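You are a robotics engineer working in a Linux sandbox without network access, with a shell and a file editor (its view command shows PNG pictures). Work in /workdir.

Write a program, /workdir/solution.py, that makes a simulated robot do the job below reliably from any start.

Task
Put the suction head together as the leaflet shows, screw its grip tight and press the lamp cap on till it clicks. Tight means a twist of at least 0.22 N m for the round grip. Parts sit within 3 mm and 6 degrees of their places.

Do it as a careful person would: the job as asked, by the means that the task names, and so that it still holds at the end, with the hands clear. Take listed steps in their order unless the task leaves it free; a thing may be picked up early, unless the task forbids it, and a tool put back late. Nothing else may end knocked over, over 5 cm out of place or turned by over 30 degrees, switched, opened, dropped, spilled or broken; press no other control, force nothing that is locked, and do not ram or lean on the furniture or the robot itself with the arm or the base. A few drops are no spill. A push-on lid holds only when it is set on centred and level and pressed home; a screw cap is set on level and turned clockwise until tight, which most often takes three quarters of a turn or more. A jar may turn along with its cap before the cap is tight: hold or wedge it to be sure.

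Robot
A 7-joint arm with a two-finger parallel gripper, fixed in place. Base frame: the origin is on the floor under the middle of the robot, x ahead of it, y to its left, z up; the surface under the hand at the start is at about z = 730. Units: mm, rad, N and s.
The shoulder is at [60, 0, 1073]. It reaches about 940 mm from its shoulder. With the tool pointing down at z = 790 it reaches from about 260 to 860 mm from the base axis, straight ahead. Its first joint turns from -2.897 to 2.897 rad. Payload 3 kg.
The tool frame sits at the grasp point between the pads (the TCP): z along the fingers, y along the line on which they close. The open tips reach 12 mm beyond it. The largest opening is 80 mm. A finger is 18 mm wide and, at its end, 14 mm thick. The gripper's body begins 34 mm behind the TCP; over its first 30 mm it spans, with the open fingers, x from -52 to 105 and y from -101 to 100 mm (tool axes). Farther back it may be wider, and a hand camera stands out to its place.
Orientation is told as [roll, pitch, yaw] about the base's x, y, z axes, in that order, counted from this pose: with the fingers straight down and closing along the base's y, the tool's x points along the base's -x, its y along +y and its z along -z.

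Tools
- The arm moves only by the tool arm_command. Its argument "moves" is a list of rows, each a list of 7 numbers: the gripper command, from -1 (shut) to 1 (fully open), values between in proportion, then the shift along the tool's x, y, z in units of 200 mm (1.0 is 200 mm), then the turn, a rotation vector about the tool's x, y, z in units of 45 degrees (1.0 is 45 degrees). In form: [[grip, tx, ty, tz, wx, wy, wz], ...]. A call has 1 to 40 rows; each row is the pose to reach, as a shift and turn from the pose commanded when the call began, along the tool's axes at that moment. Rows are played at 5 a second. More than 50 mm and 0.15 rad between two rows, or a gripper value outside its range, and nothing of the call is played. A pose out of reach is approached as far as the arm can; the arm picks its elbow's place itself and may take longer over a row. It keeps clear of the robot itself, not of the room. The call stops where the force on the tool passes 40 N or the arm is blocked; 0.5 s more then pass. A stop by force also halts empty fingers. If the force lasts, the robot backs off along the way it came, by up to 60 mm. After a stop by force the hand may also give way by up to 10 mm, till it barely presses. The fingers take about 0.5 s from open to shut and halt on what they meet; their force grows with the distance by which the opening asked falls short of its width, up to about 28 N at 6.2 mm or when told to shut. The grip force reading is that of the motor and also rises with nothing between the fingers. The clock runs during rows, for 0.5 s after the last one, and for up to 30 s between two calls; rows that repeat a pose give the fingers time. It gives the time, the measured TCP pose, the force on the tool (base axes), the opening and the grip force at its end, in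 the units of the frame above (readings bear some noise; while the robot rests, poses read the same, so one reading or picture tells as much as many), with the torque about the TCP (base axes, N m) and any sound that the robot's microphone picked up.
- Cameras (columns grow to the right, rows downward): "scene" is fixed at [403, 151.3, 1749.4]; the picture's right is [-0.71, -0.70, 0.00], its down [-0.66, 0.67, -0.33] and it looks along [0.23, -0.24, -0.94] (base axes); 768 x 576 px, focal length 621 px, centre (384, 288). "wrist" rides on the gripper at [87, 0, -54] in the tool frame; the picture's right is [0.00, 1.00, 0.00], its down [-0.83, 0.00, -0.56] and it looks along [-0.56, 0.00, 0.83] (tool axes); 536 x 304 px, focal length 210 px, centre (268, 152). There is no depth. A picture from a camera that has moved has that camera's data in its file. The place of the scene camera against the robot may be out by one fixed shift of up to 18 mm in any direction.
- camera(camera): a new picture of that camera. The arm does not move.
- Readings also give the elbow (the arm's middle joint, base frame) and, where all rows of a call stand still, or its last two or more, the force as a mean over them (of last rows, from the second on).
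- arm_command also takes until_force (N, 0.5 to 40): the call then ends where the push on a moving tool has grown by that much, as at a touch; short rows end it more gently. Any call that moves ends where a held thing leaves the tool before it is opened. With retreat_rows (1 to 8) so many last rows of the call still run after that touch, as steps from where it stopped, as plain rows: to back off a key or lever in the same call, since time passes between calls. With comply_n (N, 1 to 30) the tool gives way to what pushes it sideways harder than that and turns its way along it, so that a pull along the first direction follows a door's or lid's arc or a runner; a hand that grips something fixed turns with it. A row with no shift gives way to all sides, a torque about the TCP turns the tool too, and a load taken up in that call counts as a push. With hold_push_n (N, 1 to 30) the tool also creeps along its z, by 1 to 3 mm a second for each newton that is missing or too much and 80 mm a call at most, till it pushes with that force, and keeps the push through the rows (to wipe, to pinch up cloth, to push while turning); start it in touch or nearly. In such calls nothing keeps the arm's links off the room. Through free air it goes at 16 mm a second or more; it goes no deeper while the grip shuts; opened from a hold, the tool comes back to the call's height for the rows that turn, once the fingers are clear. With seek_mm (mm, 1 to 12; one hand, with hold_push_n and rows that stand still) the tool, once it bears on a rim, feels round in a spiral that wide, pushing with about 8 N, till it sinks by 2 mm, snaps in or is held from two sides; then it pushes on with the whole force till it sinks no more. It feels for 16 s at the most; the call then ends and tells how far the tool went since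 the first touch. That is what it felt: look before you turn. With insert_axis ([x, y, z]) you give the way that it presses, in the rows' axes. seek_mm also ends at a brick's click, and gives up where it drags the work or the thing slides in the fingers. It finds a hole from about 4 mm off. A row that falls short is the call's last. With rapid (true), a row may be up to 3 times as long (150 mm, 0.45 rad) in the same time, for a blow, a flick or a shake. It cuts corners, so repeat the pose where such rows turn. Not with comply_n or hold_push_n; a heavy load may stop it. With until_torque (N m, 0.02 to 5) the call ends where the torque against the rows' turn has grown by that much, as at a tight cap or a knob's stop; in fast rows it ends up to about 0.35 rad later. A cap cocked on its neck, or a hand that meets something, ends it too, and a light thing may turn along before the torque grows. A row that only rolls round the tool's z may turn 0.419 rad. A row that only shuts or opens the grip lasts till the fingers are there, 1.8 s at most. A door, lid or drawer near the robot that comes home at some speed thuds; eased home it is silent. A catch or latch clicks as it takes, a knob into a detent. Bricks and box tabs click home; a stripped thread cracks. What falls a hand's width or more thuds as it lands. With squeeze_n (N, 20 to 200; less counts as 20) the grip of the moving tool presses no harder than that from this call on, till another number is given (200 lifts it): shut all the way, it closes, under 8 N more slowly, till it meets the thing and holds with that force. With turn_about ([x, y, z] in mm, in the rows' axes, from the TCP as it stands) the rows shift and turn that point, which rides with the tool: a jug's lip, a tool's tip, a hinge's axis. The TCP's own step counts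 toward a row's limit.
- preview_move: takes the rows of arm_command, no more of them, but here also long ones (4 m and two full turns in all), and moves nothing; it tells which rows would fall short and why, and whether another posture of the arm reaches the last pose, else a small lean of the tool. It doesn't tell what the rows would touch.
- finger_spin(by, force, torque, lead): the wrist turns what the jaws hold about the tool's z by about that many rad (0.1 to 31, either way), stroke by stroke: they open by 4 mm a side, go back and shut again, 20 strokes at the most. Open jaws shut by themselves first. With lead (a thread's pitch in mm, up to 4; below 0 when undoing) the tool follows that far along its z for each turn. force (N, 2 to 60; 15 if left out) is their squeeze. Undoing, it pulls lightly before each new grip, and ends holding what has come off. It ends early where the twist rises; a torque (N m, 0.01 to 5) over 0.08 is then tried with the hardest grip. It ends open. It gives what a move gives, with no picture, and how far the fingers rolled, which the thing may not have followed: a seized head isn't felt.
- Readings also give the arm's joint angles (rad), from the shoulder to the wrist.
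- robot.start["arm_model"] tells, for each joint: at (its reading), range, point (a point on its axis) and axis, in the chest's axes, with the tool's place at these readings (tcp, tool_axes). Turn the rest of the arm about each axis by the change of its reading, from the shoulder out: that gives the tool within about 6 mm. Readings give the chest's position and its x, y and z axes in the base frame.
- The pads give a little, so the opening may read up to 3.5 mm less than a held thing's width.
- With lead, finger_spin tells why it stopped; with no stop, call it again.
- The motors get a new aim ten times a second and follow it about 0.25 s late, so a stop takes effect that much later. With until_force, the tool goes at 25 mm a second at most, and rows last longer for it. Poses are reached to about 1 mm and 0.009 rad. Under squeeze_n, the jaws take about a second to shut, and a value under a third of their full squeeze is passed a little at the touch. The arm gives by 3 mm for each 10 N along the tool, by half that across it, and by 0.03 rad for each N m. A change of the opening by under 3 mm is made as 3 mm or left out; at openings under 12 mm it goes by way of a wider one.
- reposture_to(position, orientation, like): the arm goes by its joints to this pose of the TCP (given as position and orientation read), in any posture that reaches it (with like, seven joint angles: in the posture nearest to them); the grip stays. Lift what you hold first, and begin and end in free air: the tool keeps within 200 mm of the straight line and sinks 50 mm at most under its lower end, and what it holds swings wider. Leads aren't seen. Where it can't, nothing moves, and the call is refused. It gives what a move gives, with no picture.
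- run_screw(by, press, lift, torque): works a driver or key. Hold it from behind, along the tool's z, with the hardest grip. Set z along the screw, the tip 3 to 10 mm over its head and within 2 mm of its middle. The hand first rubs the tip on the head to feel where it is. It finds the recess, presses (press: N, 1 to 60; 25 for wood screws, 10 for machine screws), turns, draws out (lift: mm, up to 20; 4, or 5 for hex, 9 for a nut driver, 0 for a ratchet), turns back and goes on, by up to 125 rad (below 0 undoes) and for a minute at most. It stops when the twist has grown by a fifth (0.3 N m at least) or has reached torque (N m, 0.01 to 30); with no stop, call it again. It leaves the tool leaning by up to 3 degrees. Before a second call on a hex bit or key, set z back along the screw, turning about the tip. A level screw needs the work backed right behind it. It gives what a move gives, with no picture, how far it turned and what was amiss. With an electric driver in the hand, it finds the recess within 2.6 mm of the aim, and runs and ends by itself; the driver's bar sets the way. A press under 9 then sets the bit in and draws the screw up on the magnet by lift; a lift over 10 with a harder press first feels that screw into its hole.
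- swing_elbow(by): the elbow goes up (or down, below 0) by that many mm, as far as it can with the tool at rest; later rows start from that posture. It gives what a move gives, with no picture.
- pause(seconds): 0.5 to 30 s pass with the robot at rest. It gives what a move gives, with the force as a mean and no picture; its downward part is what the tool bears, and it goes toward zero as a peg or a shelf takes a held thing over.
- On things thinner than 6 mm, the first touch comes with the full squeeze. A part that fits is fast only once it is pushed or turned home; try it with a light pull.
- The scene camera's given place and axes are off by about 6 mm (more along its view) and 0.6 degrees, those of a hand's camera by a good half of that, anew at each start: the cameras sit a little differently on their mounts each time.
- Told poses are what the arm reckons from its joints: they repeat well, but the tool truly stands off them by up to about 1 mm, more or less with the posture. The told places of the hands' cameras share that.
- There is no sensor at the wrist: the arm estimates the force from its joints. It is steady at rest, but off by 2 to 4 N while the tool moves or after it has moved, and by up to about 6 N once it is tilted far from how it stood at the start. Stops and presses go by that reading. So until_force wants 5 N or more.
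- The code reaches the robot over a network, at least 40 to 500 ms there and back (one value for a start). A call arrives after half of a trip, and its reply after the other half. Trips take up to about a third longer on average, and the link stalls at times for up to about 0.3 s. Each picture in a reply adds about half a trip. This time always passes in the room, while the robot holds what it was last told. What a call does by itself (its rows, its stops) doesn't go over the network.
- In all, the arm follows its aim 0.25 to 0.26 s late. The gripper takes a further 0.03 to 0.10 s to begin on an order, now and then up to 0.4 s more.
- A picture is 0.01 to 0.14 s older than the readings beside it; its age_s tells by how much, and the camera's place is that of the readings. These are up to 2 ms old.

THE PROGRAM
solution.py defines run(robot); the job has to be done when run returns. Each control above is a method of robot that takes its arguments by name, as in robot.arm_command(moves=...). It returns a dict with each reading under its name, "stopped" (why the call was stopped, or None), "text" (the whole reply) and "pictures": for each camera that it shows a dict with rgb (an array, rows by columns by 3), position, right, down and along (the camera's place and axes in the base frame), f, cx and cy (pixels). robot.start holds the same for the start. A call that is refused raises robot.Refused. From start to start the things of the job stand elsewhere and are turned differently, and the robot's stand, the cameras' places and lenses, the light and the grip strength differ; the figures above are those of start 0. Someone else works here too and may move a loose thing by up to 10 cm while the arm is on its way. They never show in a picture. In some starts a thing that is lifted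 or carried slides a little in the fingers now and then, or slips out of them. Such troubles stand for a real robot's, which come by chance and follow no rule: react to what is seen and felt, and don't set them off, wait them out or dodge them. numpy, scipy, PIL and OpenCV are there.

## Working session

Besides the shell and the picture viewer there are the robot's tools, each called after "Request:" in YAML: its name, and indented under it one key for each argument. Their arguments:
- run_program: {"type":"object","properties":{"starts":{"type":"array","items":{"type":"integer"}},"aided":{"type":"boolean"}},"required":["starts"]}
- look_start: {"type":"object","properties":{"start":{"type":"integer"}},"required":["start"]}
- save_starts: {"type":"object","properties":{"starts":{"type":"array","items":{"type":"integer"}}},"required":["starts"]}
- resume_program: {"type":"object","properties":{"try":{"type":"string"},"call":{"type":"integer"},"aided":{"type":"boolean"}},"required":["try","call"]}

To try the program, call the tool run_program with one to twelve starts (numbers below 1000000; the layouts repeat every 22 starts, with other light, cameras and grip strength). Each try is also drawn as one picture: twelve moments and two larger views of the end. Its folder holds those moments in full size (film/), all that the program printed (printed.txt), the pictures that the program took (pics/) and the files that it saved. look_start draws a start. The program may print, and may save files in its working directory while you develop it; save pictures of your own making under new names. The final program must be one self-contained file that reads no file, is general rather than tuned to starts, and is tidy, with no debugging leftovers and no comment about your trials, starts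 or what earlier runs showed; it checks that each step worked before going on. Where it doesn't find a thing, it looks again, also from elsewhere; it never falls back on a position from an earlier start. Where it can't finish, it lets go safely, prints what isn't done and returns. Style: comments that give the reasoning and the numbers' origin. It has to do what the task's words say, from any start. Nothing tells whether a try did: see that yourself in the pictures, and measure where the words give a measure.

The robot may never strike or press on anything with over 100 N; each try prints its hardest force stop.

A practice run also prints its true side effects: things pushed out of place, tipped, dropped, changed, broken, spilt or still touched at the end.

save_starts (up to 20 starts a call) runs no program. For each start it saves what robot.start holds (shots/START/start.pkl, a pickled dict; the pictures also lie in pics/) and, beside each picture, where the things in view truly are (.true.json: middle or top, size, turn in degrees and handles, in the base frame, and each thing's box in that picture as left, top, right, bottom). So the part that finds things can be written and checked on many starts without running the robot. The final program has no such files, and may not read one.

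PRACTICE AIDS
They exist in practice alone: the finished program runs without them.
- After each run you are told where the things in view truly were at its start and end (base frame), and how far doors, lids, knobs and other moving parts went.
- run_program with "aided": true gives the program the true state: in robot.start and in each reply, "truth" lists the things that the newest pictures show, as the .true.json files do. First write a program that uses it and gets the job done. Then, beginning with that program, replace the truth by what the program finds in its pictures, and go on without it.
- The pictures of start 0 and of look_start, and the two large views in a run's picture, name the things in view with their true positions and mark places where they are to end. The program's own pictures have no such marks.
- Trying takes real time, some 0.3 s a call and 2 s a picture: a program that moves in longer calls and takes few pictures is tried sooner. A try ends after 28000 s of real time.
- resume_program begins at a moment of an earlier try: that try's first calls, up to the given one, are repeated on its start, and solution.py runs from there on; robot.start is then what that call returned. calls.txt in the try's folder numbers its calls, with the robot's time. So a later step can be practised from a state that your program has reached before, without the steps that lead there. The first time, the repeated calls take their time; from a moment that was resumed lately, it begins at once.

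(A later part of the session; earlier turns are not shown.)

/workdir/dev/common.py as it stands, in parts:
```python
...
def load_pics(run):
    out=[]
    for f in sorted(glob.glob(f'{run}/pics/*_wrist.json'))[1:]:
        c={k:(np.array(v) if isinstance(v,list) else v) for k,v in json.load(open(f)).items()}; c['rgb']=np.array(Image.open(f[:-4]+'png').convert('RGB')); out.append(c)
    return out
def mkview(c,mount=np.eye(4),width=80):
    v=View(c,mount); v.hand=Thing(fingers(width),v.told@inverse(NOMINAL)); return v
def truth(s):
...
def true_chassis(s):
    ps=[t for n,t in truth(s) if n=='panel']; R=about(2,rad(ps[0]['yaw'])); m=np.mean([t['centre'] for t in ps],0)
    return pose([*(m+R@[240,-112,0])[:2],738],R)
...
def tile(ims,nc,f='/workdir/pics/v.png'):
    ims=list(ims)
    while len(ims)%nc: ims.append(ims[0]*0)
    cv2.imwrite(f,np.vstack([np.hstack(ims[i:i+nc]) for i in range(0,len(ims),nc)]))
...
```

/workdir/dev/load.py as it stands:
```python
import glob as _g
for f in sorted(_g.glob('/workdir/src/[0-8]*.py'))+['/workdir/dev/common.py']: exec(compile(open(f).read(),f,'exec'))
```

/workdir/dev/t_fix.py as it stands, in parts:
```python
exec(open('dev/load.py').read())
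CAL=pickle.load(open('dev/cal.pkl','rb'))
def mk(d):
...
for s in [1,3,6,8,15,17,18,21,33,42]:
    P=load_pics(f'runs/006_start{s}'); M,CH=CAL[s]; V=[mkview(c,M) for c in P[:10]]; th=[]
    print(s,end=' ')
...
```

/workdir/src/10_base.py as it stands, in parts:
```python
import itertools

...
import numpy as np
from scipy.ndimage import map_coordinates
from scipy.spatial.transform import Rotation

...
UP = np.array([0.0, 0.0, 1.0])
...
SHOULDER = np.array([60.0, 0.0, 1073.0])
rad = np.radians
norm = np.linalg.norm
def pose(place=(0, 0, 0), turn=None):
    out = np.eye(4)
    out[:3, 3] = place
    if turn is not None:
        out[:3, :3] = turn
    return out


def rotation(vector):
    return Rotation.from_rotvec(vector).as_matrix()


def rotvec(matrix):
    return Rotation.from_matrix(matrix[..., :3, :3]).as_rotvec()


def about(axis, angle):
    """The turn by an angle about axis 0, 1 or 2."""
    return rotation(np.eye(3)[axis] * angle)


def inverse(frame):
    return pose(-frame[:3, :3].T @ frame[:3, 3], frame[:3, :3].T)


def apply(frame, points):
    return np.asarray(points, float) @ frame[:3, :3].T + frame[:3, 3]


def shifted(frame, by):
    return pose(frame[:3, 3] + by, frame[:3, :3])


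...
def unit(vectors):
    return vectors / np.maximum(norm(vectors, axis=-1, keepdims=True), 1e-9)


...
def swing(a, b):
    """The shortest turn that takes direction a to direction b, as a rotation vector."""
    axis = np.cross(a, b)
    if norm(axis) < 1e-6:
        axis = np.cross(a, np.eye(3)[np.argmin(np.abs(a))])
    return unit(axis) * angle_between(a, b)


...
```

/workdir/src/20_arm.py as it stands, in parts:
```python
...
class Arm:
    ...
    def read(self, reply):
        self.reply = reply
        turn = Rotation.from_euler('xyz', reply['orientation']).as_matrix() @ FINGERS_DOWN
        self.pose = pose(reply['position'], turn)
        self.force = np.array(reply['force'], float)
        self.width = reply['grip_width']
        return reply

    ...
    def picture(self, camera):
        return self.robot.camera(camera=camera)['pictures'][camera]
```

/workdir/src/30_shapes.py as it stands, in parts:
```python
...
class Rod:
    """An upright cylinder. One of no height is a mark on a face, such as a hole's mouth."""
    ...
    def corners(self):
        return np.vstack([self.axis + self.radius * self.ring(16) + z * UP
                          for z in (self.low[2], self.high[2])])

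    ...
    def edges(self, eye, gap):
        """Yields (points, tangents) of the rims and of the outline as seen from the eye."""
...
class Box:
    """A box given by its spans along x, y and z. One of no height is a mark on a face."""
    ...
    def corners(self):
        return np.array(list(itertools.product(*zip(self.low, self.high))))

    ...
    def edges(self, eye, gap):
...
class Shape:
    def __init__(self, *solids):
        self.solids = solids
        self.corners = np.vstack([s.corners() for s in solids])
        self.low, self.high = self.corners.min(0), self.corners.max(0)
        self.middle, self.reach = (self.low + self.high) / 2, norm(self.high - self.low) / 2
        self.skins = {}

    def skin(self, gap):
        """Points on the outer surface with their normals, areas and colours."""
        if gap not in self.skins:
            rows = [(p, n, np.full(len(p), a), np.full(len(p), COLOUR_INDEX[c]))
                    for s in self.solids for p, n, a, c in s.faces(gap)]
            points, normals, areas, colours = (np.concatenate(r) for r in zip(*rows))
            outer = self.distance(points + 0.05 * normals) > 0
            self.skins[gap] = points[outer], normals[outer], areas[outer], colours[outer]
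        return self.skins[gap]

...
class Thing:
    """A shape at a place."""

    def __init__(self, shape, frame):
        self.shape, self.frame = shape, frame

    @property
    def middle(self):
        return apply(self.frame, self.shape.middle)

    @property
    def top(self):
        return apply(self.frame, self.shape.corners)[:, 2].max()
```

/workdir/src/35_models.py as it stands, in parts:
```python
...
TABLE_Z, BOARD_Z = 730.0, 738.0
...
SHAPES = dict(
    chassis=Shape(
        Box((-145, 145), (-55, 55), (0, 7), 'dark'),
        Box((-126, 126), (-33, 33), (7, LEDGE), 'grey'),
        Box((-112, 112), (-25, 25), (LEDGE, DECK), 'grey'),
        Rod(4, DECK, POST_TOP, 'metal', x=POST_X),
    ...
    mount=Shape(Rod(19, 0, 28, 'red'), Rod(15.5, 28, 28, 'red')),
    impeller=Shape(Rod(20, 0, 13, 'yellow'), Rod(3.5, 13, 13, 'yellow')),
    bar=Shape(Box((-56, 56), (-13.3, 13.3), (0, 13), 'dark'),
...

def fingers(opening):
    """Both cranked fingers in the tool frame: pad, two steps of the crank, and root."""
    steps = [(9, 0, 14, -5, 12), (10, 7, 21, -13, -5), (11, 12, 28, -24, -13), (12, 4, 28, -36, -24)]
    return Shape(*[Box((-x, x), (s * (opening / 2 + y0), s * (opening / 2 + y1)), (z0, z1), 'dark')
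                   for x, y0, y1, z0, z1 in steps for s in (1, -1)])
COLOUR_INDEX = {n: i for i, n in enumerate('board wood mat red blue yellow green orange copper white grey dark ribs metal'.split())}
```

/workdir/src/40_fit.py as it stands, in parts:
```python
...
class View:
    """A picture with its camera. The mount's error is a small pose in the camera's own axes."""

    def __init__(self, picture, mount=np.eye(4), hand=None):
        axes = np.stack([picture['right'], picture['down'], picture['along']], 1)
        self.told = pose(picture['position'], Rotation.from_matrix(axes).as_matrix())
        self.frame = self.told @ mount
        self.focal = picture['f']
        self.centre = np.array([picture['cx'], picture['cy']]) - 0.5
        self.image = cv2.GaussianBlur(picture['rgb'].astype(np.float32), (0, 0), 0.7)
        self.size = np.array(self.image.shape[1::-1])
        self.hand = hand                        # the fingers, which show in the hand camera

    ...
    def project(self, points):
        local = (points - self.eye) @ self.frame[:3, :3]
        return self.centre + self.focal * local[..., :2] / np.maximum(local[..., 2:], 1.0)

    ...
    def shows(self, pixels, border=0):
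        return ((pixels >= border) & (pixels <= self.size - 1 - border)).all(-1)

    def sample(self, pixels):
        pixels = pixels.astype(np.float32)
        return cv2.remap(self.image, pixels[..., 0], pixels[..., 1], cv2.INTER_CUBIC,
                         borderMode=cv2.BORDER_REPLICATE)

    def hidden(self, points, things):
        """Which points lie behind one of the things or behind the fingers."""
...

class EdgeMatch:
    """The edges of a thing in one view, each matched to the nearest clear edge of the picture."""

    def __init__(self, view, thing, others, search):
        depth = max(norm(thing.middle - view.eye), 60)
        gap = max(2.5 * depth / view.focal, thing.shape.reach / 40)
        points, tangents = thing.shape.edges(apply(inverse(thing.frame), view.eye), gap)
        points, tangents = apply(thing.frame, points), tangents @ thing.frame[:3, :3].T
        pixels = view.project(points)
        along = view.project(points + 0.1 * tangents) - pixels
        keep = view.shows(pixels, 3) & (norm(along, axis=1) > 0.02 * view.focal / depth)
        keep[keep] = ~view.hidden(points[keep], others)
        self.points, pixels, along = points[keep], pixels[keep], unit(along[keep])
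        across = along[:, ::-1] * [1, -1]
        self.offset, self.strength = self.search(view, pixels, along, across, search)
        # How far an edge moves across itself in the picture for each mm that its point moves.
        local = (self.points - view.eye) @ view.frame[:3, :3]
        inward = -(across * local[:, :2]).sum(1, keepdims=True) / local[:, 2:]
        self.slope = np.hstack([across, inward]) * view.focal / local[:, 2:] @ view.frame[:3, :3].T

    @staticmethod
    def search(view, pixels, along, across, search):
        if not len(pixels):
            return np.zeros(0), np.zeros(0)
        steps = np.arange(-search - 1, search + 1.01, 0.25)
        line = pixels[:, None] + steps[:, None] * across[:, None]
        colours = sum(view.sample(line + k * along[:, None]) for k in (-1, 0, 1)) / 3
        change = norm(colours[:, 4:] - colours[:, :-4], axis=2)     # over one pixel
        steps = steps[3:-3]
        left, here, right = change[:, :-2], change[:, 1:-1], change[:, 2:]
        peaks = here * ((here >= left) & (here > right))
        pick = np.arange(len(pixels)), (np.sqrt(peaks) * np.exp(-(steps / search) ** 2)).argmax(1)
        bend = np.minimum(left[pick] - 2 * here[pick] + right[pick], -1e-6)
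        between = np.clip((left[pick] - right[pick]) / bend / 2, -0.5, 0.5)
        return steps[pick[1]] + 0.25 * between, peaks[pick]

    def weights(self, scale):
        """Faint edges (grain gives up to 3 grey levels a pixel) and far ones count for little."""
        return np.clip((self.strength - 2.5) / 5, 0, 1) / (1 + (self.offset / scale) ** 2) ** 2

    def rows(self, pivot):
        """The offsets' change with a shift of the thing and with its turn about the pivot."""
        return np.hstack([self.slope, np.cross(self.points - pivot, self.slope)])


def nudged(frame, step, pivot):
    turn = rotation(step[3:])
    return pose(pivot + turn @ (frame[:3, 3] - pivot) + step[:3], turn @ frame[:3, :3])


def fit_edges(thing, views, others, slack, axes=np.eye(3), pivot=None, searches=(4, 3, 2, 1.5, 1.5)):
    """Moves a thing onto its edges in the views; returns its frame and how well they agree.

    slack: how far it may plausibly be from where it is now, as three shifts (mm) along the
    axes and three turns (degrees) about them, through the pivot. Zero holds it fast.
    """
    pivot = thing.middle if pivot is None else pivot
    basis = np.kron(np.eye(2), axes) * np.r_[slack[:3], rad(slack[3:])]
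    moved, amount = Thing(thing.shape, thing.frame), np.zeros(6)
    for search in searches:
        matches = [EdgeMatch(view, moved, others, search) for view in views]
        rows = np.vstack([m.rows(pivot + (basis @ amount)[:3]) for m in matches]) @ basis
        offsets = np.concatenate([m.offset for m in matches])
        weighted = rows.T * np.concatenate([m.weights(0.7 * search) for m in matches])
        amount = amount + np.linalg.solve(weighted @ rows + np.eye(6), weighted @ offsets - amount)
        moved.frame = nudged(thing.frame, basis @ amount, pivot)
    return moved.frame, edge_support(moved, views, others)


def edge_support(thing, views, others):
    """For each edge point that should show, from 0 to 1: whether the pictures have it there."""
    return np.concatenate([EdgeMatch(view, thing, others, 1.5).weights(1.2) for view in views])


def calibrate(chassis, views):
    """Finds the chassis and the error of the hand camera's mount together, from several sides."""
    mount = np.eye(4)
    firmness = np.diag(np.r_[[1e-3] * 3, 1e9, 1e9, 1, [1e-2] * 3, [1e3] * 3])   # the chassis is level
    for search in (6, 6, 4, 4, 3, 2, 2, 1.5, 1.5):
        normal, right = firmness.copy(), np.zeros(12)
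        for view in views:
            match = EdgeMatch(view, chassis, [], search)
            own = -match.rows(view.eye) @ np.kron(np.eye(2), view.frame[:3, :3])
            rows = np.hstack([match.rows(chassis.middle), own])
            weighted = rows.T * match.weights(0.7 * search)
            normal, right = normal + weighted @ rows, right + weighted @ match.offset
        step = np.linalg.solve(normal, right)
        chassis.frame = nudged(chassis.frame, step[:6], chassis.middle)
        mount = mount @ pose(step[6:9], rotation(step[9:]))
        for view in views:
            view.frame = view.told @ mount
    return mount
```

View /workdir/pics/v.png

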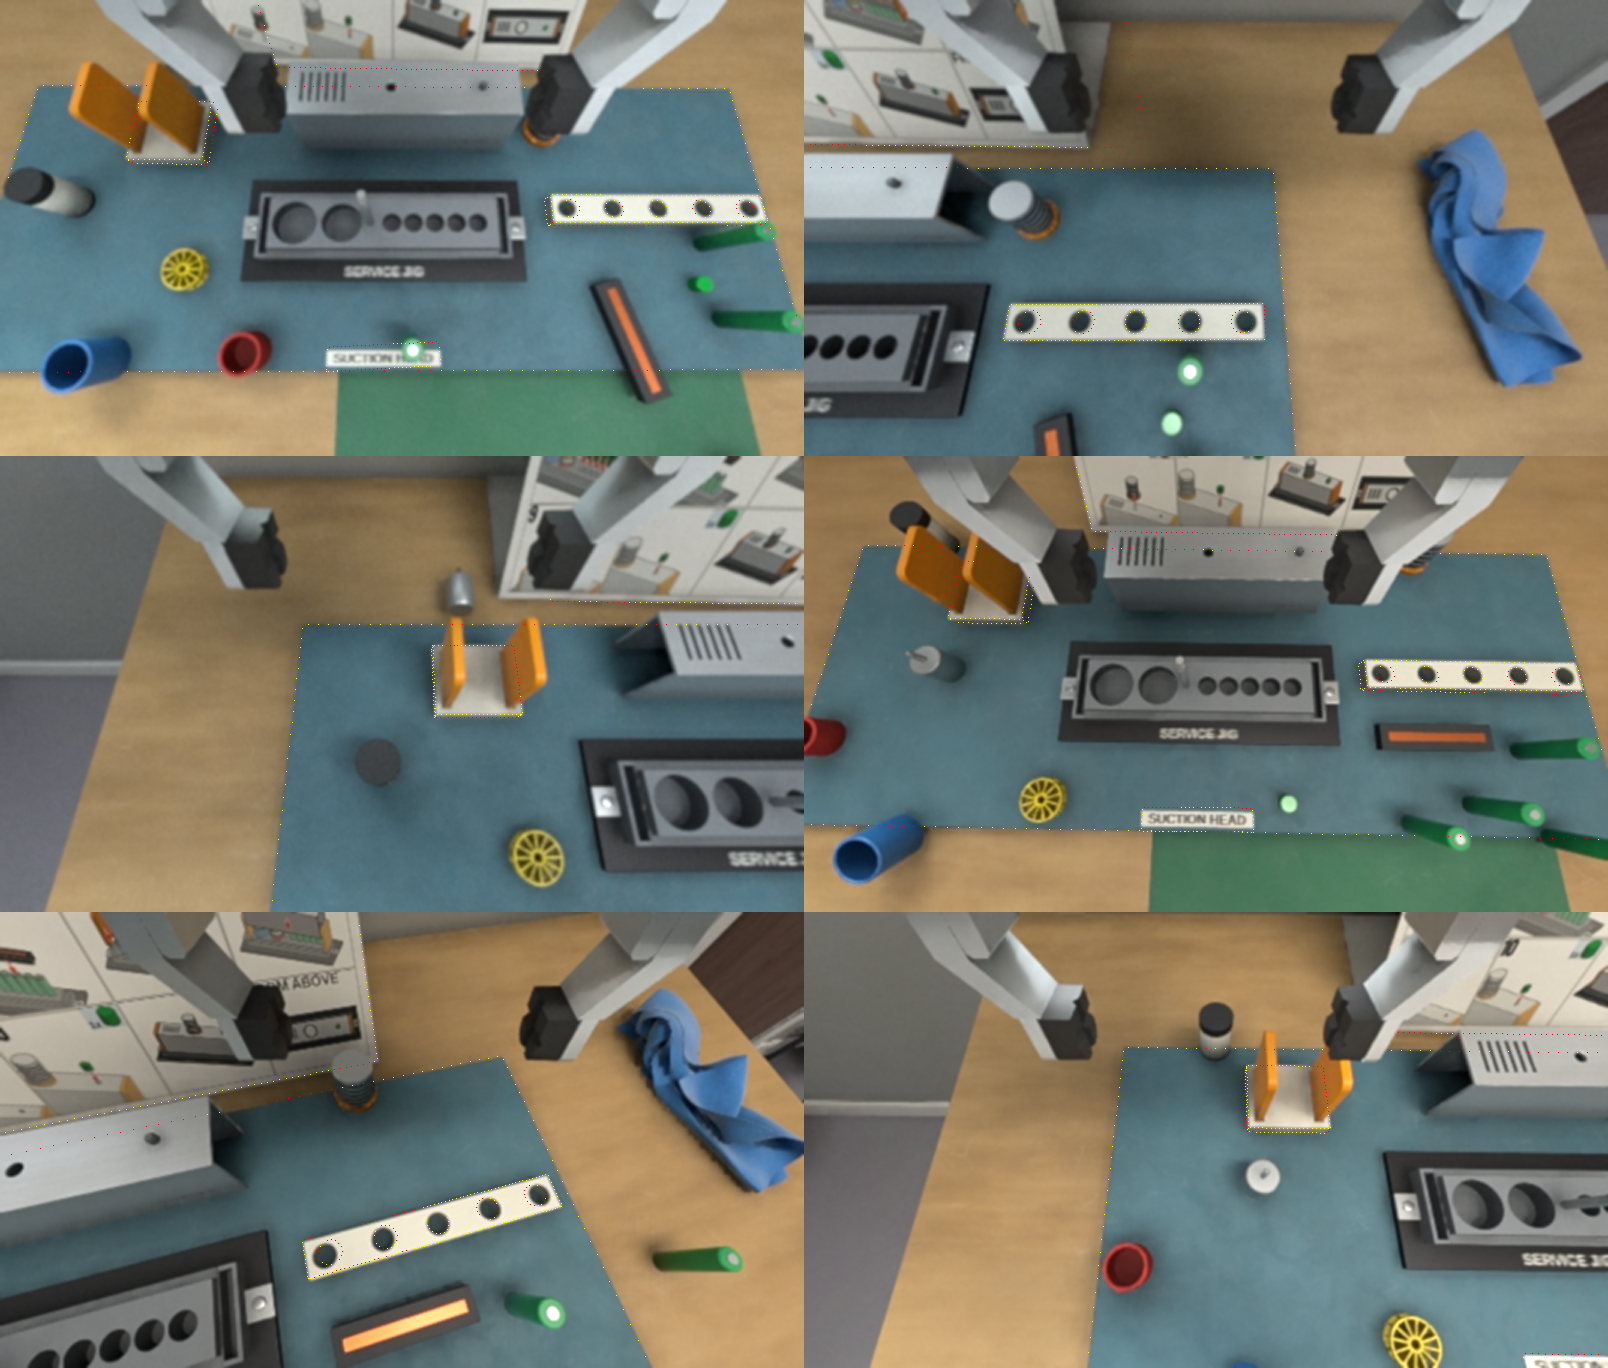

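```bash
cd /workdir; python3 - <<'E'
s=open('src/35_models.py').read()
s=s[:s.index('COLOUR_INDEX')]
s=s.replace("""    impeller=Shape(Rod(20, 0, 13, 'yellow'), Rod(3.5, 13, 13, 'yellow')),""","""    impeller=Shape(Rod(20, 0, 13, 'yellow'), *[Rod(r, 13, 13, 'yellow') for r in (3.3, 18.3)]),""")
s=s.replace("""def fingers(""",'''# What is fixed on and round the board, in the frame that the chassis has at the start.
BOARD_MIDDLE, BOARD_HALF = np.array([0.0, 20.0]), np.array([420.0, 160.0])
WORK_LOW, WORK_HIGH = np.array([-560.0, -370.0]), np.array([540.0, 330.0])     # where parts may be
FIXTURES = dict(
    rack=(Shape(Box((-112, 112), (-15, 15), (0, 16), 'white')), pose([286, 20, 0])),
    stand=(Shape(Box((-41, 41), (-36, 36), (0, 14), 'white')), pose([-240, 112.5, 0])),
    label=(Shape(Box((-56, 56), (-12, 12), (-1, 0), 'white')), pose([0, -128, 0])),
    foot=(Shape(Box((-220, 220), (0, 200), (0, 3), 'grey')), pose([70, 203, -8])),
    leaflet=(Shape(Box((-215, 215), (0, 305), (-25, 0), 'white')),
             pose([70, 203, -8], about(0, rad(63)))))


def fingers(''')
open('src/35_models.py','w').write(s)
s=open('src/30_shapes.py').read()
s=s.replace("COLOUR_INDEX[c]","list(COLOURS).index(c)")
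s=s.replace('''    def __init__(self, shape, frame):
        self.shape, self.frame = shape, frame
''','''    def __init__(self, shape, frame, kind=None):
        self.shape, self.frame, self.kind = shape, frame, kind

    def at(self, frame):
        return Thing(self.shape, frame, self.kind)
''')
s=s.replace("""        self.skins = {}
""","""        self.round = all(isinstance(s, Rod) for s in solids)
        self.skins = {}
""")
open('src/30_shapes.py','w').write(s)
s=open('src/40_fit.py').read()
s=s.replace('''    def __init__(self, picture, mount=np.eye(4), hand=None):''','''    def __init__(self, picture, mount=np.eye(4), hand=None, gain=1.0):''')
s=s.replace('''        self.image = cv2.GaussianBlur(picture['rgb'].astype(np.float32), (0, 0), 0.7)
''','''        self.image = cv2.GaussianBlur((picture['rgb'] * gain).astype(np.float32), (0, 0), 0.7)
''')
s=s[:s.index('def calibrate')].rstrip()+'\n'
open('src/40_fit.py','w').write(s)
E
cat > src/25_colours.py <<'E'


# ----------------------------------------------------------------------------------------------
# Colours. Pictures are first scaled so that the board reads BOARD_RGB, which takes out the
# camera's cast. A colour is then one or more spans of ln(G/R), ln(B/G) and ln(brightness).
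# ----------------------------------------------------------------------------------------------

BOARD_RGB = np.array([62.0, 84.0, 90.0])
ANY = (-9, 9)
NEUTRAL = (-0.09, 0.14), (-0.15, 0.1)
COLOURS = dict(
    board=[((0.16, 0.42), (-0.06, 0.18), ANY)],             # the mat has (0.43, -0.24), wood (-0.19, -0.33)
    red=[((-9, -0.42), (-0.28, 0.2), ANY)],
    blue=[((0.25, 9), (0.19, 9), ANY)],
    yellow=[((-0.26, 0.1), (-9, -0.52), ANY)],
    green=[((0.58, 9), (-9, -0.15), ANY), ((0.12, 9), (-9, -0.08), (4.85, 9))],     # pale in a glare
    orange=[((-0.8, -0.28), (-9, -0.5), ANY)],
    copper=[((-0.8, -0.32), (-0.8, -0.2), ANY), ((-0.8, -0.1), (-0.9, -0.4), (5.0, 9))],
    white=[(*NEUTRAL, (3.7, 9))],
    grey=[(*NEUTRAL, (3.8, 9))],
    dark=[(*NEUTRAL, (0, 4.35))],
    ribs=[(*NEUTRAL, (0, 4.7))],
    metal=[(*NEUTRAL, ANY)])
SOFTNESS = 0.05, 0.05, 0.2                                  # about twice the grain of each measure


def colour_scores(image):
    """For each colour and pixel: from 1, well inside the colour's spans, to -1, well outside."""
    image = np.maximum(image, 0) + 5                        # the 5 calms the grain of dark pixels
    logs = np.log(image)
    measures = logs[..., 1] - logs[..., 0], logs[..., 2] - logs[..., 1], np.log(image.mean(-1))
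    scores = np.array([np.max([np.min([np.minimum(m - low, high - m) / soft
                                       for m, (low, high), soft in zip(measures, spans, SOFTNESS)], 0)
                               for spans in choices], 0) for choices in COLOURS.values()]).clip(-1, 1)
    scores[-1] = np.maximum(scores[-1], -0.3)               # metal also mirrors what is round it
    return scores.astype(np.float32)
E
cat > src/50_find.py <<'E'


# ----------------------------------------------------------------------------------------------
# Finding things: a pose is good where the shape's skin falls on its own colours in every view.
# ----------------------------------------------------------------------------------------------

RANDOM = np.random.default_rng(0)


class Evidence:
    """The colours of some views, without what the fingers and the known things explain."""

    def __init__(self, views, known):
        self.views, self.known = views, []
        self.open = [np.ones(view.size[::-1], np.uint8) for view in views]
        for view, mask in zip(views, self.open):
            self.blank(view, mask, view.hand, 7)
        for thing in known:
            self.explain(thing)

    @staticmethod
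    def blank(view, mask, thing, rim):
        for solid in thing.shape.solids:
            outline = cv2.convexHull(view.project(apply(thing.frame, solid.corners()))
                                     .clip(-2e4, 2e4).round().astype(np.int32))
            cv2.fillConvexPoly(mask, outline, 0)
            cv2.polylines(mask, [outline], True, 0, rim)

    def explain(self, thing):
        self.known.append(thing)
        for view, mask in zip(self.views, self.open):
            self.blank(view, mask, thing, 3)

    def score(self, shape, frames):
        """For each frame: the skin's area on its colours less that off them, and the area seen."""
        points, normals, areas, colours = shape.skin(max(3.0, round(shape.reach / 8)))
        points = points.astype(np.float32)
        total, seen = np.zeros(len(frames)), np.zeros(len(frames))
        for view, mask in zip(self.views, self.open):
            local = (inverse(view.frame) @ frames).astype(np.float32)
            near = view.shows(view.project(frames[:, :3, 3]), -view.focal * shape.reach / 100)
            near &= norm(local[:, :3, 3], axis=1) < 650     # farther off, a cell is under 6 pixels wide
            turns, shifts = local[near, :3, :3], local[near, :3, 3]
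            x, y, depth = (turns[:, k] @ points.T + shifts[:, k:k + 1] for k in range(3))
            eyes = -np.einsum('nij,ni->nj', turns, shifts)
            facing = (eyes @ normals.T - (normals * points).sum(1)) / norm(eyes, axis=1, keepdims=True)
            column, row = ((view.focal * v / np.maximum(depth, 1) + c + 0.5).astype(int)
                           for v, c in zip((x, y), view.centre))
            inside = (column > 0) & (column < view.size[0]) & (row > 0) & (row < view.size[1])
            column, row = column * inside, row * inside
            weights = np.maximum(facing, 0) * areas * (inside & (mask[row, column] > 0))
            total[near] += (weights * view.colours[colours, row, column]).sum(1)
            seen[near] += weights.sum(1)
        return total, seen

    def settle(self, thing, spread, rounds=4, count=60):
        """Random search round a pose; spread: three shifts (mm) and three turns (degrees)."""
        centre, spread = np.zeros(6), np.r_[spread[:3], rad(spread[3:])]
        for _ in range(rounds):
            steps = centre + spread * RANDOM.normal(size=(count, 6)) * (np.arange(count) > 0)[:, None]
            totals = self.score(thing.shape, nudged(thing.frame, steps, thing.middle))[0]
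            best = steps[np.argsort(-totals)[:count // 8]]
            centre, spread = best.mean(0), 0.3 * spread + 0.7 * best.std(0)
        return thing.at(nudged(thing.frame, centre, thing.middle))

    def rays_on(self, colour, count):
        """Eyes and directions of rays through unexplained pixels of a colour, picked at random."""
        eyes, rays = [], []
        for view, mask in zip(self.views, self.open):
            patches = cv2.erode((view.colours[colour] > 0.3) * mask, np.ones((3, 3)))
            pixels = np.argwhere(patches)[:, ::-1].astype(float)
            eyes.append(np.tile(view.eye, (len(pixels), 1)))
            rays.append(view.rays(pixels))
        eyes, rays = np.vstack(eyes), np.vstack(rays)
        pick = RANDOM.permutation(np.flatnonzero(rays[:, 2] < -0.3))[:count]
        return eyes[pick], rays[pick]


class Bench:
    """The board with its fixtures, and the table under it."""

    def __init__(self, frame):
        self.frame = frame
        self.fixtures = [Thing(shape, frame @ place, kind) for kind, (shape, place) in FIXTURES.items()]

    def local(self, points):
        return apply(inverse(self.frame), points)

    def beyond_board(self, points):
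        return (np.abs(self.local(points)[..., :2] - BOARD_MIDDLE) - BOARD_HALF).max(-1)

    def floor(self, points):
        return self.frame[2, 3] + np.where(self.beyond_board(points) > 0, TABLE_Z - BOARD_Z, 0)

    def within(self, points):
        flat = self.local(points)[..., :2]
        return ((flat > WORK_LOW) & (flat < WORK_HIGH)).all(-1)

    def resting(self, thing):
        """The thing laid flat on the side that is most nearly down, on the board or the table."""
        turn = thing.frame[:3, :3]
        up = turn[2].copy()
        if thing.shape.round:
            up *= [0, 0, 1] if abs(up[2]) > 0.7 else [1, 1, 0]
        else:
            up *= np.abs(up) == np.abs(up).max()
        flat = thing.at(nudged(thing.frame, np.r_[0, 0, 0, swing(turn @ up, UP)], thing.middle))
        return flat.at(shifted(flat.frame, (self.floor(flat.middle) - flat.bottom) * UP))


def guesses(kind, evidence, bench, count=3000):
    """Poses at rest, each putting a point of the skin on a pixel of that point's colour."""
    shape = SHAPES[kind]
    points, normals, _, colours = shape.skin(3.0)
    key = list(COLOURS).index(KEY_COLOUR[kind])
    points, normals = points[colours == key], normals[colours == key]
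    eyes, rays = evidence.rays_on(key, count)
    eyes, rays = np.resize(eyes, (count * bool(len(eyes)), 3)), np.resize(rays, (count * bool(len(eyes)), 3))
    sides = [np.eye(3), np.eye(3), about(1, np.pi / 2), about(1, np.pi)]    # upright is likeliest
    sides = np.array(sides + ([] if shape.round else [about(0, np.pi / 2)]))
    side = sides[RANDOM.integers(len(sides), size=len(eyes))]
    turns = rotation(RANDOM.uniform(0, 2 * np.pi, (len(eyes), 1)) * UP).reshape(-1, 3, 3) @ side
    tries = RANDOM.integers(len(points), size=(len(eyes), 4))               # take one that faces the eye
    facing = -np.einsum('nij,nkj,ni->nk', turns, normals[tries], rays)
    offsets = np.einsum('nij,nj->ni', turns, points[tries[np.arange(len(eyes)), facing.argmax(1)]])
    lift = -(turns[:, 2] @ shape.corners.T).min(1)
    floor = BOARD_Z
    for _ in range(2):
        reach = (floor + lift + offsets[:, 2] - eyes[:, 2]) / rays[:, 2]
        places = eyes + reach[:, None] * rays - offsets
        floor = bench.floor(places + turns @ shape.middle)
    frames = np.tile(np.eye(4), (len(eyes), 1, 1))
    frames[:, :3, :3], frames[:, :3, 3] = turns, places
    return frames[bench.within(places)]


def find(kind, evidence, bench, near=None, radius=150):
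    """The best place for a part of that kind among what is unexplained, or None."""
    shape = SHAPES[kind]
    frames = guesses(kind, evidence, bench)
    middles = frames[:, :3, 3] + frames[:, :3, :3] @ shape.middle
    if near is not None:
        close = norm((middles - near)[:, :2], axis=1) < radius
        frames, middles = frames[close], middles[close]
    totals = evidence.score(shape, frames)[0]
    found = []
    while len(found) < 6 and np.any(totals > -np.inf):
        best = totals.argmax()
        found.append(evidence.settle(Thing(shape, frames[best], kind), (4, 4, 1, 0, 0, 8)))
        alike = np.abs(frames[:, 2, 2] - frames[best, 2, 2]) < 0.5
        totals[alike & (norm(middles - middles[best], axis=1) < shape.reach / 2)] = -np.inf
    if not found:
        return None
    totals, seen = evidence.score(shape, np.array([thing.frame for thing in found]))
    best = totals.argmax()
    DEBUG.append((kind, totals[best], seen[best], found[best]))
    return found[best] if totals[best] > max(0.35 * seen[best], 0.1 * shape.skin(3.0)[2].sum()) else None
DEBUG=[]
KEY_COLOUR=dict(cover='grey',panel='orange',cup='blue',mount='red',impeller='yellow',bar='copper',cell='green',cap='green',grip='orange',filter='white',motor='grey')


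def calibrate(chassis, views):
    """Finds the chassis and the error of the hand camera's mount together, from several sides."""
    # Each view by itself sees the chassis shifted by the mount's error, which turns with the hand.
    alone = [Evidence([view], []).settle(chassis, (15, 15, 4, 0, 0, 2), rounds=8, count=160) for view in views]
    alone = [fit_edges(thing, [view], [], (3, 3, 5, 0, 0, 1))[0] for thing, view in zip(alone, views)]
    rows = np.vstack([np.hstack([np.eye(3), -view.frame[:3, :3]]) for view in views])
    seen = np.concatenate([frame[:3, 3] for frame in alone]) - np.tile([0, 0, BOARD_Z], len(views))
    step = np.linalg.solve(rows.T @ rows + np.diag([0, 0, 10, 0.01, 0.01, 0.01]), rows.T @ seen)
    chassis.frame, mount = pose(step[:3] + BOARD_Z * UP, alone[0][:3, :3]), pose(step[3:])
    firmness = np.diag(np.r_[[1e-3] * 3, 1e9, 1e9, 1, [1e-2] * 3, [1e3] * 3])   # the chassis is level
    for search in (4, 4, 3, 3, 2, 2, 1.5, 1.5):
        normal, right = firmness.copy(), np.zeros(12)
        for view in views:
            view.frame = view.told @ mount
            match = EdgeMatch(view, chassis, [], search)
            own = -match.rows(view.eye) @ np.kron(np.eye(2), view.frame[:3, :3])
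            rows = np.hstack([match.rows(chassis.middle), own])
            weighted = rows.T * match.weights(0.7 * search)
            normal, right = normal + weighted @ rows, right + weighted @ match.offset
        step = np.linalg.solve(normal, right)
        chassis.frame = nudged(chassis.frame, step[:6], chassis.middle)
        mount = mount @ pose(step[6:9], rotation(step[9:]))
    for view in views:
        view.frame = view.told @ mount
    return mount
E
python3 - <<'E'
s=open('src/40_fit.py').read()
s=s.replace('''def nudged(frame, step, pivot):
    turn = rotation(step[3:])
    return pose(pivot + turn @ (frame[:3, 3] - pivot) + step[:3], turn @ frame[:3, :3])
''','''def nudged(frame, steps, pivot):
    """The frame after a shift and a turn about the pivot (six numbers), or after each of many."""
    turns = rotation(steps[..., 3:])
    out = np.tile(np.eye(4), steps.shape[:-1] + (1, 1))
    out[..., :3, :3] = turns @ frame[:3, :3]
    out[..., :3, 3] = pivot + turns @ (frame[:3, 3] - pivot) + steps[..., :3]
    return out
''')
s=s.replace('''    @property
    def eye(self):''','''    @functools.cached_property
    def colours(self):
        return colour_scores(self.image)

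    @property
    def eye(self):''')
open('src/40_fit.py','w').write(s)
s=open('src/10_base.py').read()
s=s.replace('import itertools','import functools\nimport itertools').replace('from scipy.ndimage import map_coordinates\n','')
open('src/10_base.py','w').write(s)
s=open('src/30_shapes.py').read()
s+='''
    @property
    def bottom(self):
        return apply(self.frame, self.shape.corners)[:, 2].min()
'''
open('src/30_shapes.py','w').write(s)
s=open('dev/common.py').read()
s=s.replace('''def mkview(c,mount=np.eye(4),width=80):
    v=View(c,mount)''','''def mkview(c,mount=np.eye(4),width=80,gain=1.):
    v=View(c,mount,gain=gain)''')
s+='''
def board_gain(c):
    v=View(c); m=colour_scores(v.image)[0]>-.5
    return BOARD_RGB/np.median(v.image[m],0)
'''
open('dev/common.py','w').write(s)
E
cat > dev/t_cal.py <<'E'
exec(open('dev/load.py').read())
out=pickle.load(open('dev/cal.pkl','rb')); rng=np.random.default_rng(1)
for s in [1,3,6,8,15,17,18,21,33,35,42]:
    P=load_pics(f'runs/006_start{s}'); g=board_gain(P[0])
    V=[mkview(c,gain=g) for c in P[:4]]
    T=true_chassis(s); ch=Thing(SHAPES['chassis'],T@pose([*rng.uniform(-25,25,2),0],about(2,rad(rng.uniform(-2,2))))); t=time.time()
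    M=calibrate(ch,V); d=inverse(T)@ch.frame
    print(s,d[:3,3].round(2),np.degrees(rotvec(d))[2].round(2),'mount',M[:3,3].round(2),np.degrees(rotvec(M)).round(2),[edge_support(ch,[v],[]).mean().round(2).item() for v in V[:4]],round(time.time()-t,2))
    out[s]=(M,ch.frame)
pickle.dump(out,open('dev/cal.pkl','wb'))
E
python3 dev/t_cal.py
```

```text
1 [0.69 6.23 2.26] -5.02 mount [ 1.48  1.89 -6.52] [ 0.1  -0.05  3.32] [0.42, 0.34, 0.31, 0.3] 0.42
3 [1.36 1.57 1.24] 0.41 mount [ 0.94 -2.5  -0.44] [-0.31  0.2  -0.23] [0.87, 0.92, 0.82, 0.84] 0.42
6 [-2.65  2.02  2.01] -1.03 mount [-2.85  2.96 -6.83] [0.03 0.89 0.78] [0.57, 0.5, 0.39, 0.47] 0.4
8 [1.44 3.6  1.88] -2.27 mount [-0.43  2.05 -1.05] [0.29 0.44 2.15] [0.65, 0.68, 0.43, 0.5] 0.41
15 [-1.14  0.34  0.95] 0.22 mount [-1.28 -4.59  2.22] [-0.13 -0.08 -0.27] [0.83, 0.92, 0.92, 0.87] 0.4
17 [-0.53  1.99  1.88] -2.37 mount [ 0.1   2.65 -6.22] [-0.17  0.25  0.85] [0.53, 0.45, 0.37, 0.37] 0.39
18 [ 1.64 -0.11  1.1 ] 0.37 mount [-0.52  1.01  1.37] [-0.2   0.51 -0.48] [0.82, 0.92, 0.83, 0.86] 0.41
21 [2.68 1.21 2.29] -0.6 mount [ 1.94 -0.6   0.5 ] [0.03 0.23 0.82] [0.81, 0.74, 0.82, 0.62] 0.43
33 [1.37 1.12 7.33] 0.03 mount [-2.41 -0.12 -2.45] [-0.95 -0.08 -0.46] [0.77, 0.88, 0.84, 0.21] 0.44
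35 [-0.46 -2.48  0.67] -0.09 mount [1.66 4.56 0.67] [-0.07 -0.05  0.18] [0.82, 0.93, 0.88, 0.89] 0.48
42 [1.58 1.58 1.2 ] -0.23 mount [ 1.59  3.08 -1.19] [0.09 0.14 0.2 ] [0.8, 0.92, 0.83, 0.87] 0.47
```

```bash
cd /workdir; python3 - <<'E'
s=open('src/50_find.py').read()
s=s.replace("""            weights = np.maximum(facing, 0) * areas * (inside & (mask[row, column] > 0))
""","""            weights = np.maximum(facing, 0) * areas * (view.focal / np.maximum(depth, 60)) ** 2
            weights *= inside & (mask[row, column] > 0)
""").replace("the skin's area on its colours less that off them, and the area seen","the skin's pixels on its colours less those off them, and all its pixels")
open('src/50_find.py','w').write(s)
E
cat > dev/t_cal2.py <<'E'
exec(open('dev/load.py').read())
rng=np.random.default_rng(1)
for s in [1,6,8,17,33,35]:
    P=load_pics(f'runs/006_start{s}'); g=board_gain(P[0])
    V=[mkview(c,gain=g) for c in P[:4]]
    T=true_chassis(s); ch=Thing(SHAPES['chassis'],T@pose([*rng.uniform(-25,25,2),0],about(2,rad(rng.uniform(-2,2))))); t=time.time()
    for v in V:
        a=Evidence([v], []).settle(ch, (15, 15, 0, 0, 0, 2), rounds=8, count=160)
        F,sup=fit_edges(a,[v],[],(3,3,5,0,0,1)); d=inverse(T)@a.frame; e=inverse(T)@F
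        print(s,d[:3,3].round(1),np.degrees(rotvec(d))[2].round(1),e[:3,3].round(1),np.degrees(rotvec(e))[2].round(1),sup.mean().round(2))
E
python3 dev/t_cal2.py
```

```text
1 [-1.5  8.1  0. ] -0.3 [-0.5  4.4  1.3] -1.2 0.45
1 [1.1 7.1 0. ] -0.7 [-0.   7.6  1.6] -0.9 0.29
1 [0.2 7.8 0. ] -1.0 [-0.9  7.4 -2.5] -1.9 0.28
1 [-2.8  5.9  0. ] -1.2 [-2.1  5.1  0.7] -2.4 0.28
6 [-2.9  4.3  0. ] -0.1 [-2.3 -0.3 -0.6] -0.1 0.76
6 [-0.5  4.1  0. ] -0.7 [-2.2  4.1 -0.1] -1.3 0.3
6 [5.7 2.2 0. ] 0.8 [ 5.   1.5 -0.8] -0.1 0.63
6 [-7.2  5.6  0. ] -0.1 [-6.3  6.1 -0.5] -0.1 0.24
8 [7.4 9.  0. ] 0.0 [ 7.1  8.7 -7.2] -1.1 0.36
8 [1.8 7.7 0. ] -1.0 [2.  6.2 3.2] -2.0 0.33
8 [3.5 3.4 0. ] 0.8 [2.2 3.1 3.5] 0.1 0.89
8 [-0.9  6.4  0. ] -1.5 [-0.9  5.4  1.8] -2.4 0.3
17 [0.7 3.9 0. ] -0.4 [ 1.   2.5 -4.8] -1.5 0.36
17 [0.7 2.9 0. ] 0.5 [-0.2  3.3 -1.8] 0.2 0.28
17 [ 2.6 -5.7  0. ] -0.1 [ 2.6 -6.5 -1.4] -0.2 0.32
17 [-1.2  0.1  0. ] -0.7 [ 0.7 -1.5 -5.3] -0.2 0.92
33 [2.9 2.7 0. ] -1.0 [ 1.7  1.4 -4.6] -1.7 0.4
33 [-2.2  1.9  0. ] -0.6 [-2.6 -1.7  2.5] -0.5 0.65
33 [ 4.1 -2.7  0. ] 0.6 [ 2.3 -2.   3.1] -0.2 0.88
33 [-4.3  3.9  0. ] -1.3 [-4.5  3.   1.8] -2.6 0.34
35 [ 0.8 -2.   0. ] -0.6 [ 1.  -5.3  0. ] -1.1 0.52
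35 [-0.4 -2.9  0. ] 0.6 [ 0.9 -4.1  1. ] 1.9 0.36
35 [4.  2.3 0. ] 0.0 [ 4.   2.9 -1.6] 0.2 0.26
35 [-6.8 -0.3  0. ] -0.8 [-6.6 -1.1 -0.3] -2.3 0.31
```

```bash
cd /workdir; python3 - <<'E'
s=open('src/40_fit.py').read()
a=s.index('class EdgeMatch'); b=s.index('def nudged')
s=s[:a]+'''class EdgeMatch:
    """The edges of a thing in one view, each matched to the nearest clear edge of the picture."""

    def __init__(self, view, thing, others, search):
        depth = max(norm(thing.middle - view.eye), 60)
        gap = max(2.5 * depth / view.focal, thing.shape.reach / 40)
        points, tangents = thing.shape.edges(apply(inverse(thing.frame), view.eye), gap)
        points, tangents = apply(thing.frame, points), tangents @ thing.frame[:3, :3].T
        pixels = view.project(points)
        along = view.project(points + 0.1 * tangents) - pixels
        keep = view.shows(pixels, 3) & (norm(along, axis=1) > 0.02 * view.focal / depth)
        keep[keep] = ~view.hidden(points[keep], others)
        self.points, pixels, along = points[keep], pixels[keep], unit(along[keep])
        across = along[:, ::-1] * [1, -1]
        # How far an edge moves across itself in the picture for each mm that its point moves.
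        local = (self.points - view.eye) @ view.frame[:3, :3]
        inward = -(across * local[:, :2]).sum(1, keepdims=True) / local[:, 2:]
        self.slope = np.hstack([across, inward]) * view.focal / local[:, 2:] @ view.frame[:3, :3].T
        # The change of colour over one pixel, in quarter-pixel steps across each edge.
        steps = np.arange(-search - 0.75, search + 0.76, 0.25)
        line = pixels[:, None] + steps[:, None] * across[:, None]
        colours = sum(view.sample(line + k * along[:, None]) for k in (-1, 0, 1)) / 3
        change, steps = norm(colours[:, 4:] - colours[:, :-4], axis=2), steps[3:-3]
        left, here, right = change[:, :-2], change[:, 1:-1], change[:, 2:]
        peaks = here * ((here >= left) & (here > right))
        pick = np.arange(len(pixels)), (np.sqrt(peaks) * np.exp(-(steps / search) ** 2)).argmax(1)
        bend = np.minimum(left[pick] - 2 * here[pick] + right[pick], -1e-6)
        between = np.clip((left[pick] - right[pick]) / bend / 2, -0.5, 0.5)
        self.offset, self.strength, self.profile = steps[pick[1]] + 0.25 * between, peaks[pick], here

    def weights(self, scale):
        """Faint edges (grain gives up to 3 grey levels a pixel) and far ones count for little."""
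        return np.clip((self.strength - 2.5) / 5, 0, 1) / (1 + (self.offset / scale) ** 2) ** 2

    def rows(self, pivot):
        """The offsets' change with a shift of the thing and with its turn about the pivot."""
        return np.hstack([self.slope, np.cross(self.points - pivot, self.slope)])


'''+s[b:]
a=s.index('def fit_edges'); b=s.index('def edge_support')
s=s[:a]+'''def best_of(score, spread, rounds, count):
    """Random search for six numbers round zero, narrowing on the best eighth of each round."""
    centre = np.zeros(6)
    for _ in range(rounds):
        tries = centre + spread * RANDOM.normal(size=(count, 6)) * (np.arange(count) > 0)[:, None]
        best = tries[np.argsort(-score(tries))[:count // 8]]
        centre, spread = best.mean(0), 0.3 * spread + 0.7 * best.std(0)
    return centre


def fit_edges(thing, views, others, slack, axes=np.eye(3), pivot=None, wide=0):
    """Moves a thing onto its edges in the views.

    slack: how far it may plausibly be from where it is now, as three shifts (mm) along the
    axes and three turns (degrees) about them, through the pivot. Zero holds it fast.
    wide: first search so many pixels for the pose that has most edges, not the nearest ones.
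    """
    pivot = thing.middle if pivot is None else pivot
    basis = np.kron(np.eye(2), axes) * np.r_[slack[:3], rad(slack[3:])]
    moved, amount = thing, np.zeros(6)
    for search in [wide, wide] * bool(wide) + [2.5, 2, 1.5, 1.5]:
        matches = [EdgeMatch(view, moved, others, search) for view in views]
        rows = np.vstack([m.rows(pivot + (basis @ amount)[:3]) for m in matches]) @ basis
        if search == wide:
            profiles = np.sqrt(np.minimum(np.vstack([m.profile for m in matches]), 20))

            def score(tries):
                at = (4 * (tries @ rows.T + search) + 0.5).clip(0, 8 * search).astype(int)
                return profiles[np.arange(len(rows)), at].sum(1) - ((amount + tries) ** 2).sum(1)

            amount = amount + best_of(score, 1.0, rounds=7, count=400)
        else:
            offsets = np.concatenate([m.offset for m in matches])
            weighted = rows.T * np.concatenate([m.weights(0.7 * search) for m in matches])
            amount = amount + np.linalg.solve(weighted @ rows + np.eye(6), weighted @ offsets - amount)
        moved = thing.at(nudged(thing.frame, basis @ amount, pivot))
    return moved


'''+s[b:]
s=s.replace('''        pixels = pixels.astype(np.float32)
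        return cv2''','''        if not len(pixels):
            return np.zeros(pixels.shape[:2] + (3,))
        pixels = pixels.astype(np.float32)
        return cv2''')
open('src/40_fit.py','w').write(s)
s=open('src/50_find.py').read()
s=s.replace('RANDOM = np.random.default_rng(0)\n\n\n','')
a=s.index("        centre, spread = np.zeros(6), np.r_"); b=s.index("    def rays_on")
s=s[:a]+'''        step = best_of(lambda steps: self.score(thing.shape, nudged(thing.frame, steps, thing.middle))[0],
                       np.r_[spread[:3], rad(spread[3:])], rounds, count)
        return thing.at(nudged(thing.frame, step, thing.middle))

'''+s[b:]
a=s.index("    alone = [Evidence"); b=s.index("    rows = np.vstack([np.hstack([np.eye(3), -view")
s=s[:a]+'''    rough = Evidence(views, []).settle(chassis, (15, 15, 0, 0, 0, 1), rounds=6, count=80)
    alone = [fit_edges(rough, [view], [], (6, 6, 4, 0, 0, 1), wide=14).frame for view in views]
'''+s[b:]
s=s.replace("for search in (4, 4, 3, 3, 2, 2, 1.5, 1.5):","for search in (3, 3, 2, 2, 1.5, 1.5):")
open('src/50_find.py','w').write(s)
s=open('src/10_base.py').read()
s=s.replace("rad = np.radians","RANDOM = np.random.default_rng(0)\nrad = np.radians")
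open('src/10_base.py','w').write(s)
E
python3 dev/t_cal.py
```

```text
1 [-0.89  1.83  0.94] -0.13 mount [2.41 0.93 0.22] [ 0.25 -0.31 -0.05] [0.75, 0.89, 0.84, 0.86] 0.65
3 [1.37 1.57 1.24] 0.41 mount [ 0.94 -2.5  -0.43] [-0.31  0.2  -0.23] [0.87, 0.92, 0.82, 0.84] 0.66
6 [-3.02  1.42  0.92] -0.07 mount [ 0.1   2.9  -0.79] [0.09 0.11 0.05] [0.78, 0.92, 0.88, 0.87] 0.64
8 [0.58 2.27 1.11] 0.21 mount [0.83 0.52 2.68] [ 0.18  0.11 -0.11] [0.81, 0.92, 0.89, 0.9] 0.74
15 [-1.28  0.37  0.73] 0.4 mount [-1.56 -4.55  2.61] [-0.13 -0.   -0.44] [0.83, 0.91, 0.92, 0.92] 0.65
17 [-0.44 -0.61  1.08] 0.2 mount [ 0.81  3.46 -5.65] [ 0.18  0.14 -0.48] [0.82, 0.92, 0.91, 0.92] 0.64
18 [ 1.65 -0.11  1.09] 0.36 mount [-0.52  0.99  1.4 ] [-0.2   0.51 -0.47] [0.82, 0.92, 0.83, 0.86] 0.71
21 [1.22 1.49 1.16] 0.17 mount [ 1.09 -0.06  2.72] [0.13 0.49 0.06] [0.86, 0.87, 0.82, 0.81] 0.66
33 [-1.03 -1.05  0.12] 0.02 mount [ 0.84 -0.45  4.53] [-0.34 -0.23 -0.43] [0.8, 0.91, 0.9, 0.91] 0.72
35 [-0.45 -2.49  0.68] -0.1 mount [1.67 4.57 0.67] [-0.07 -0.05  0.19] [0.82, 0.93, 0.88, 0.88] 0.6
42 [1.56 1.57 1.21] -0.21 mount [ 1.59  3.04 -1.2 ] [0.08 0.14 0.18] [0.8, 0.92, 0.83, 0.87] 0.64
```

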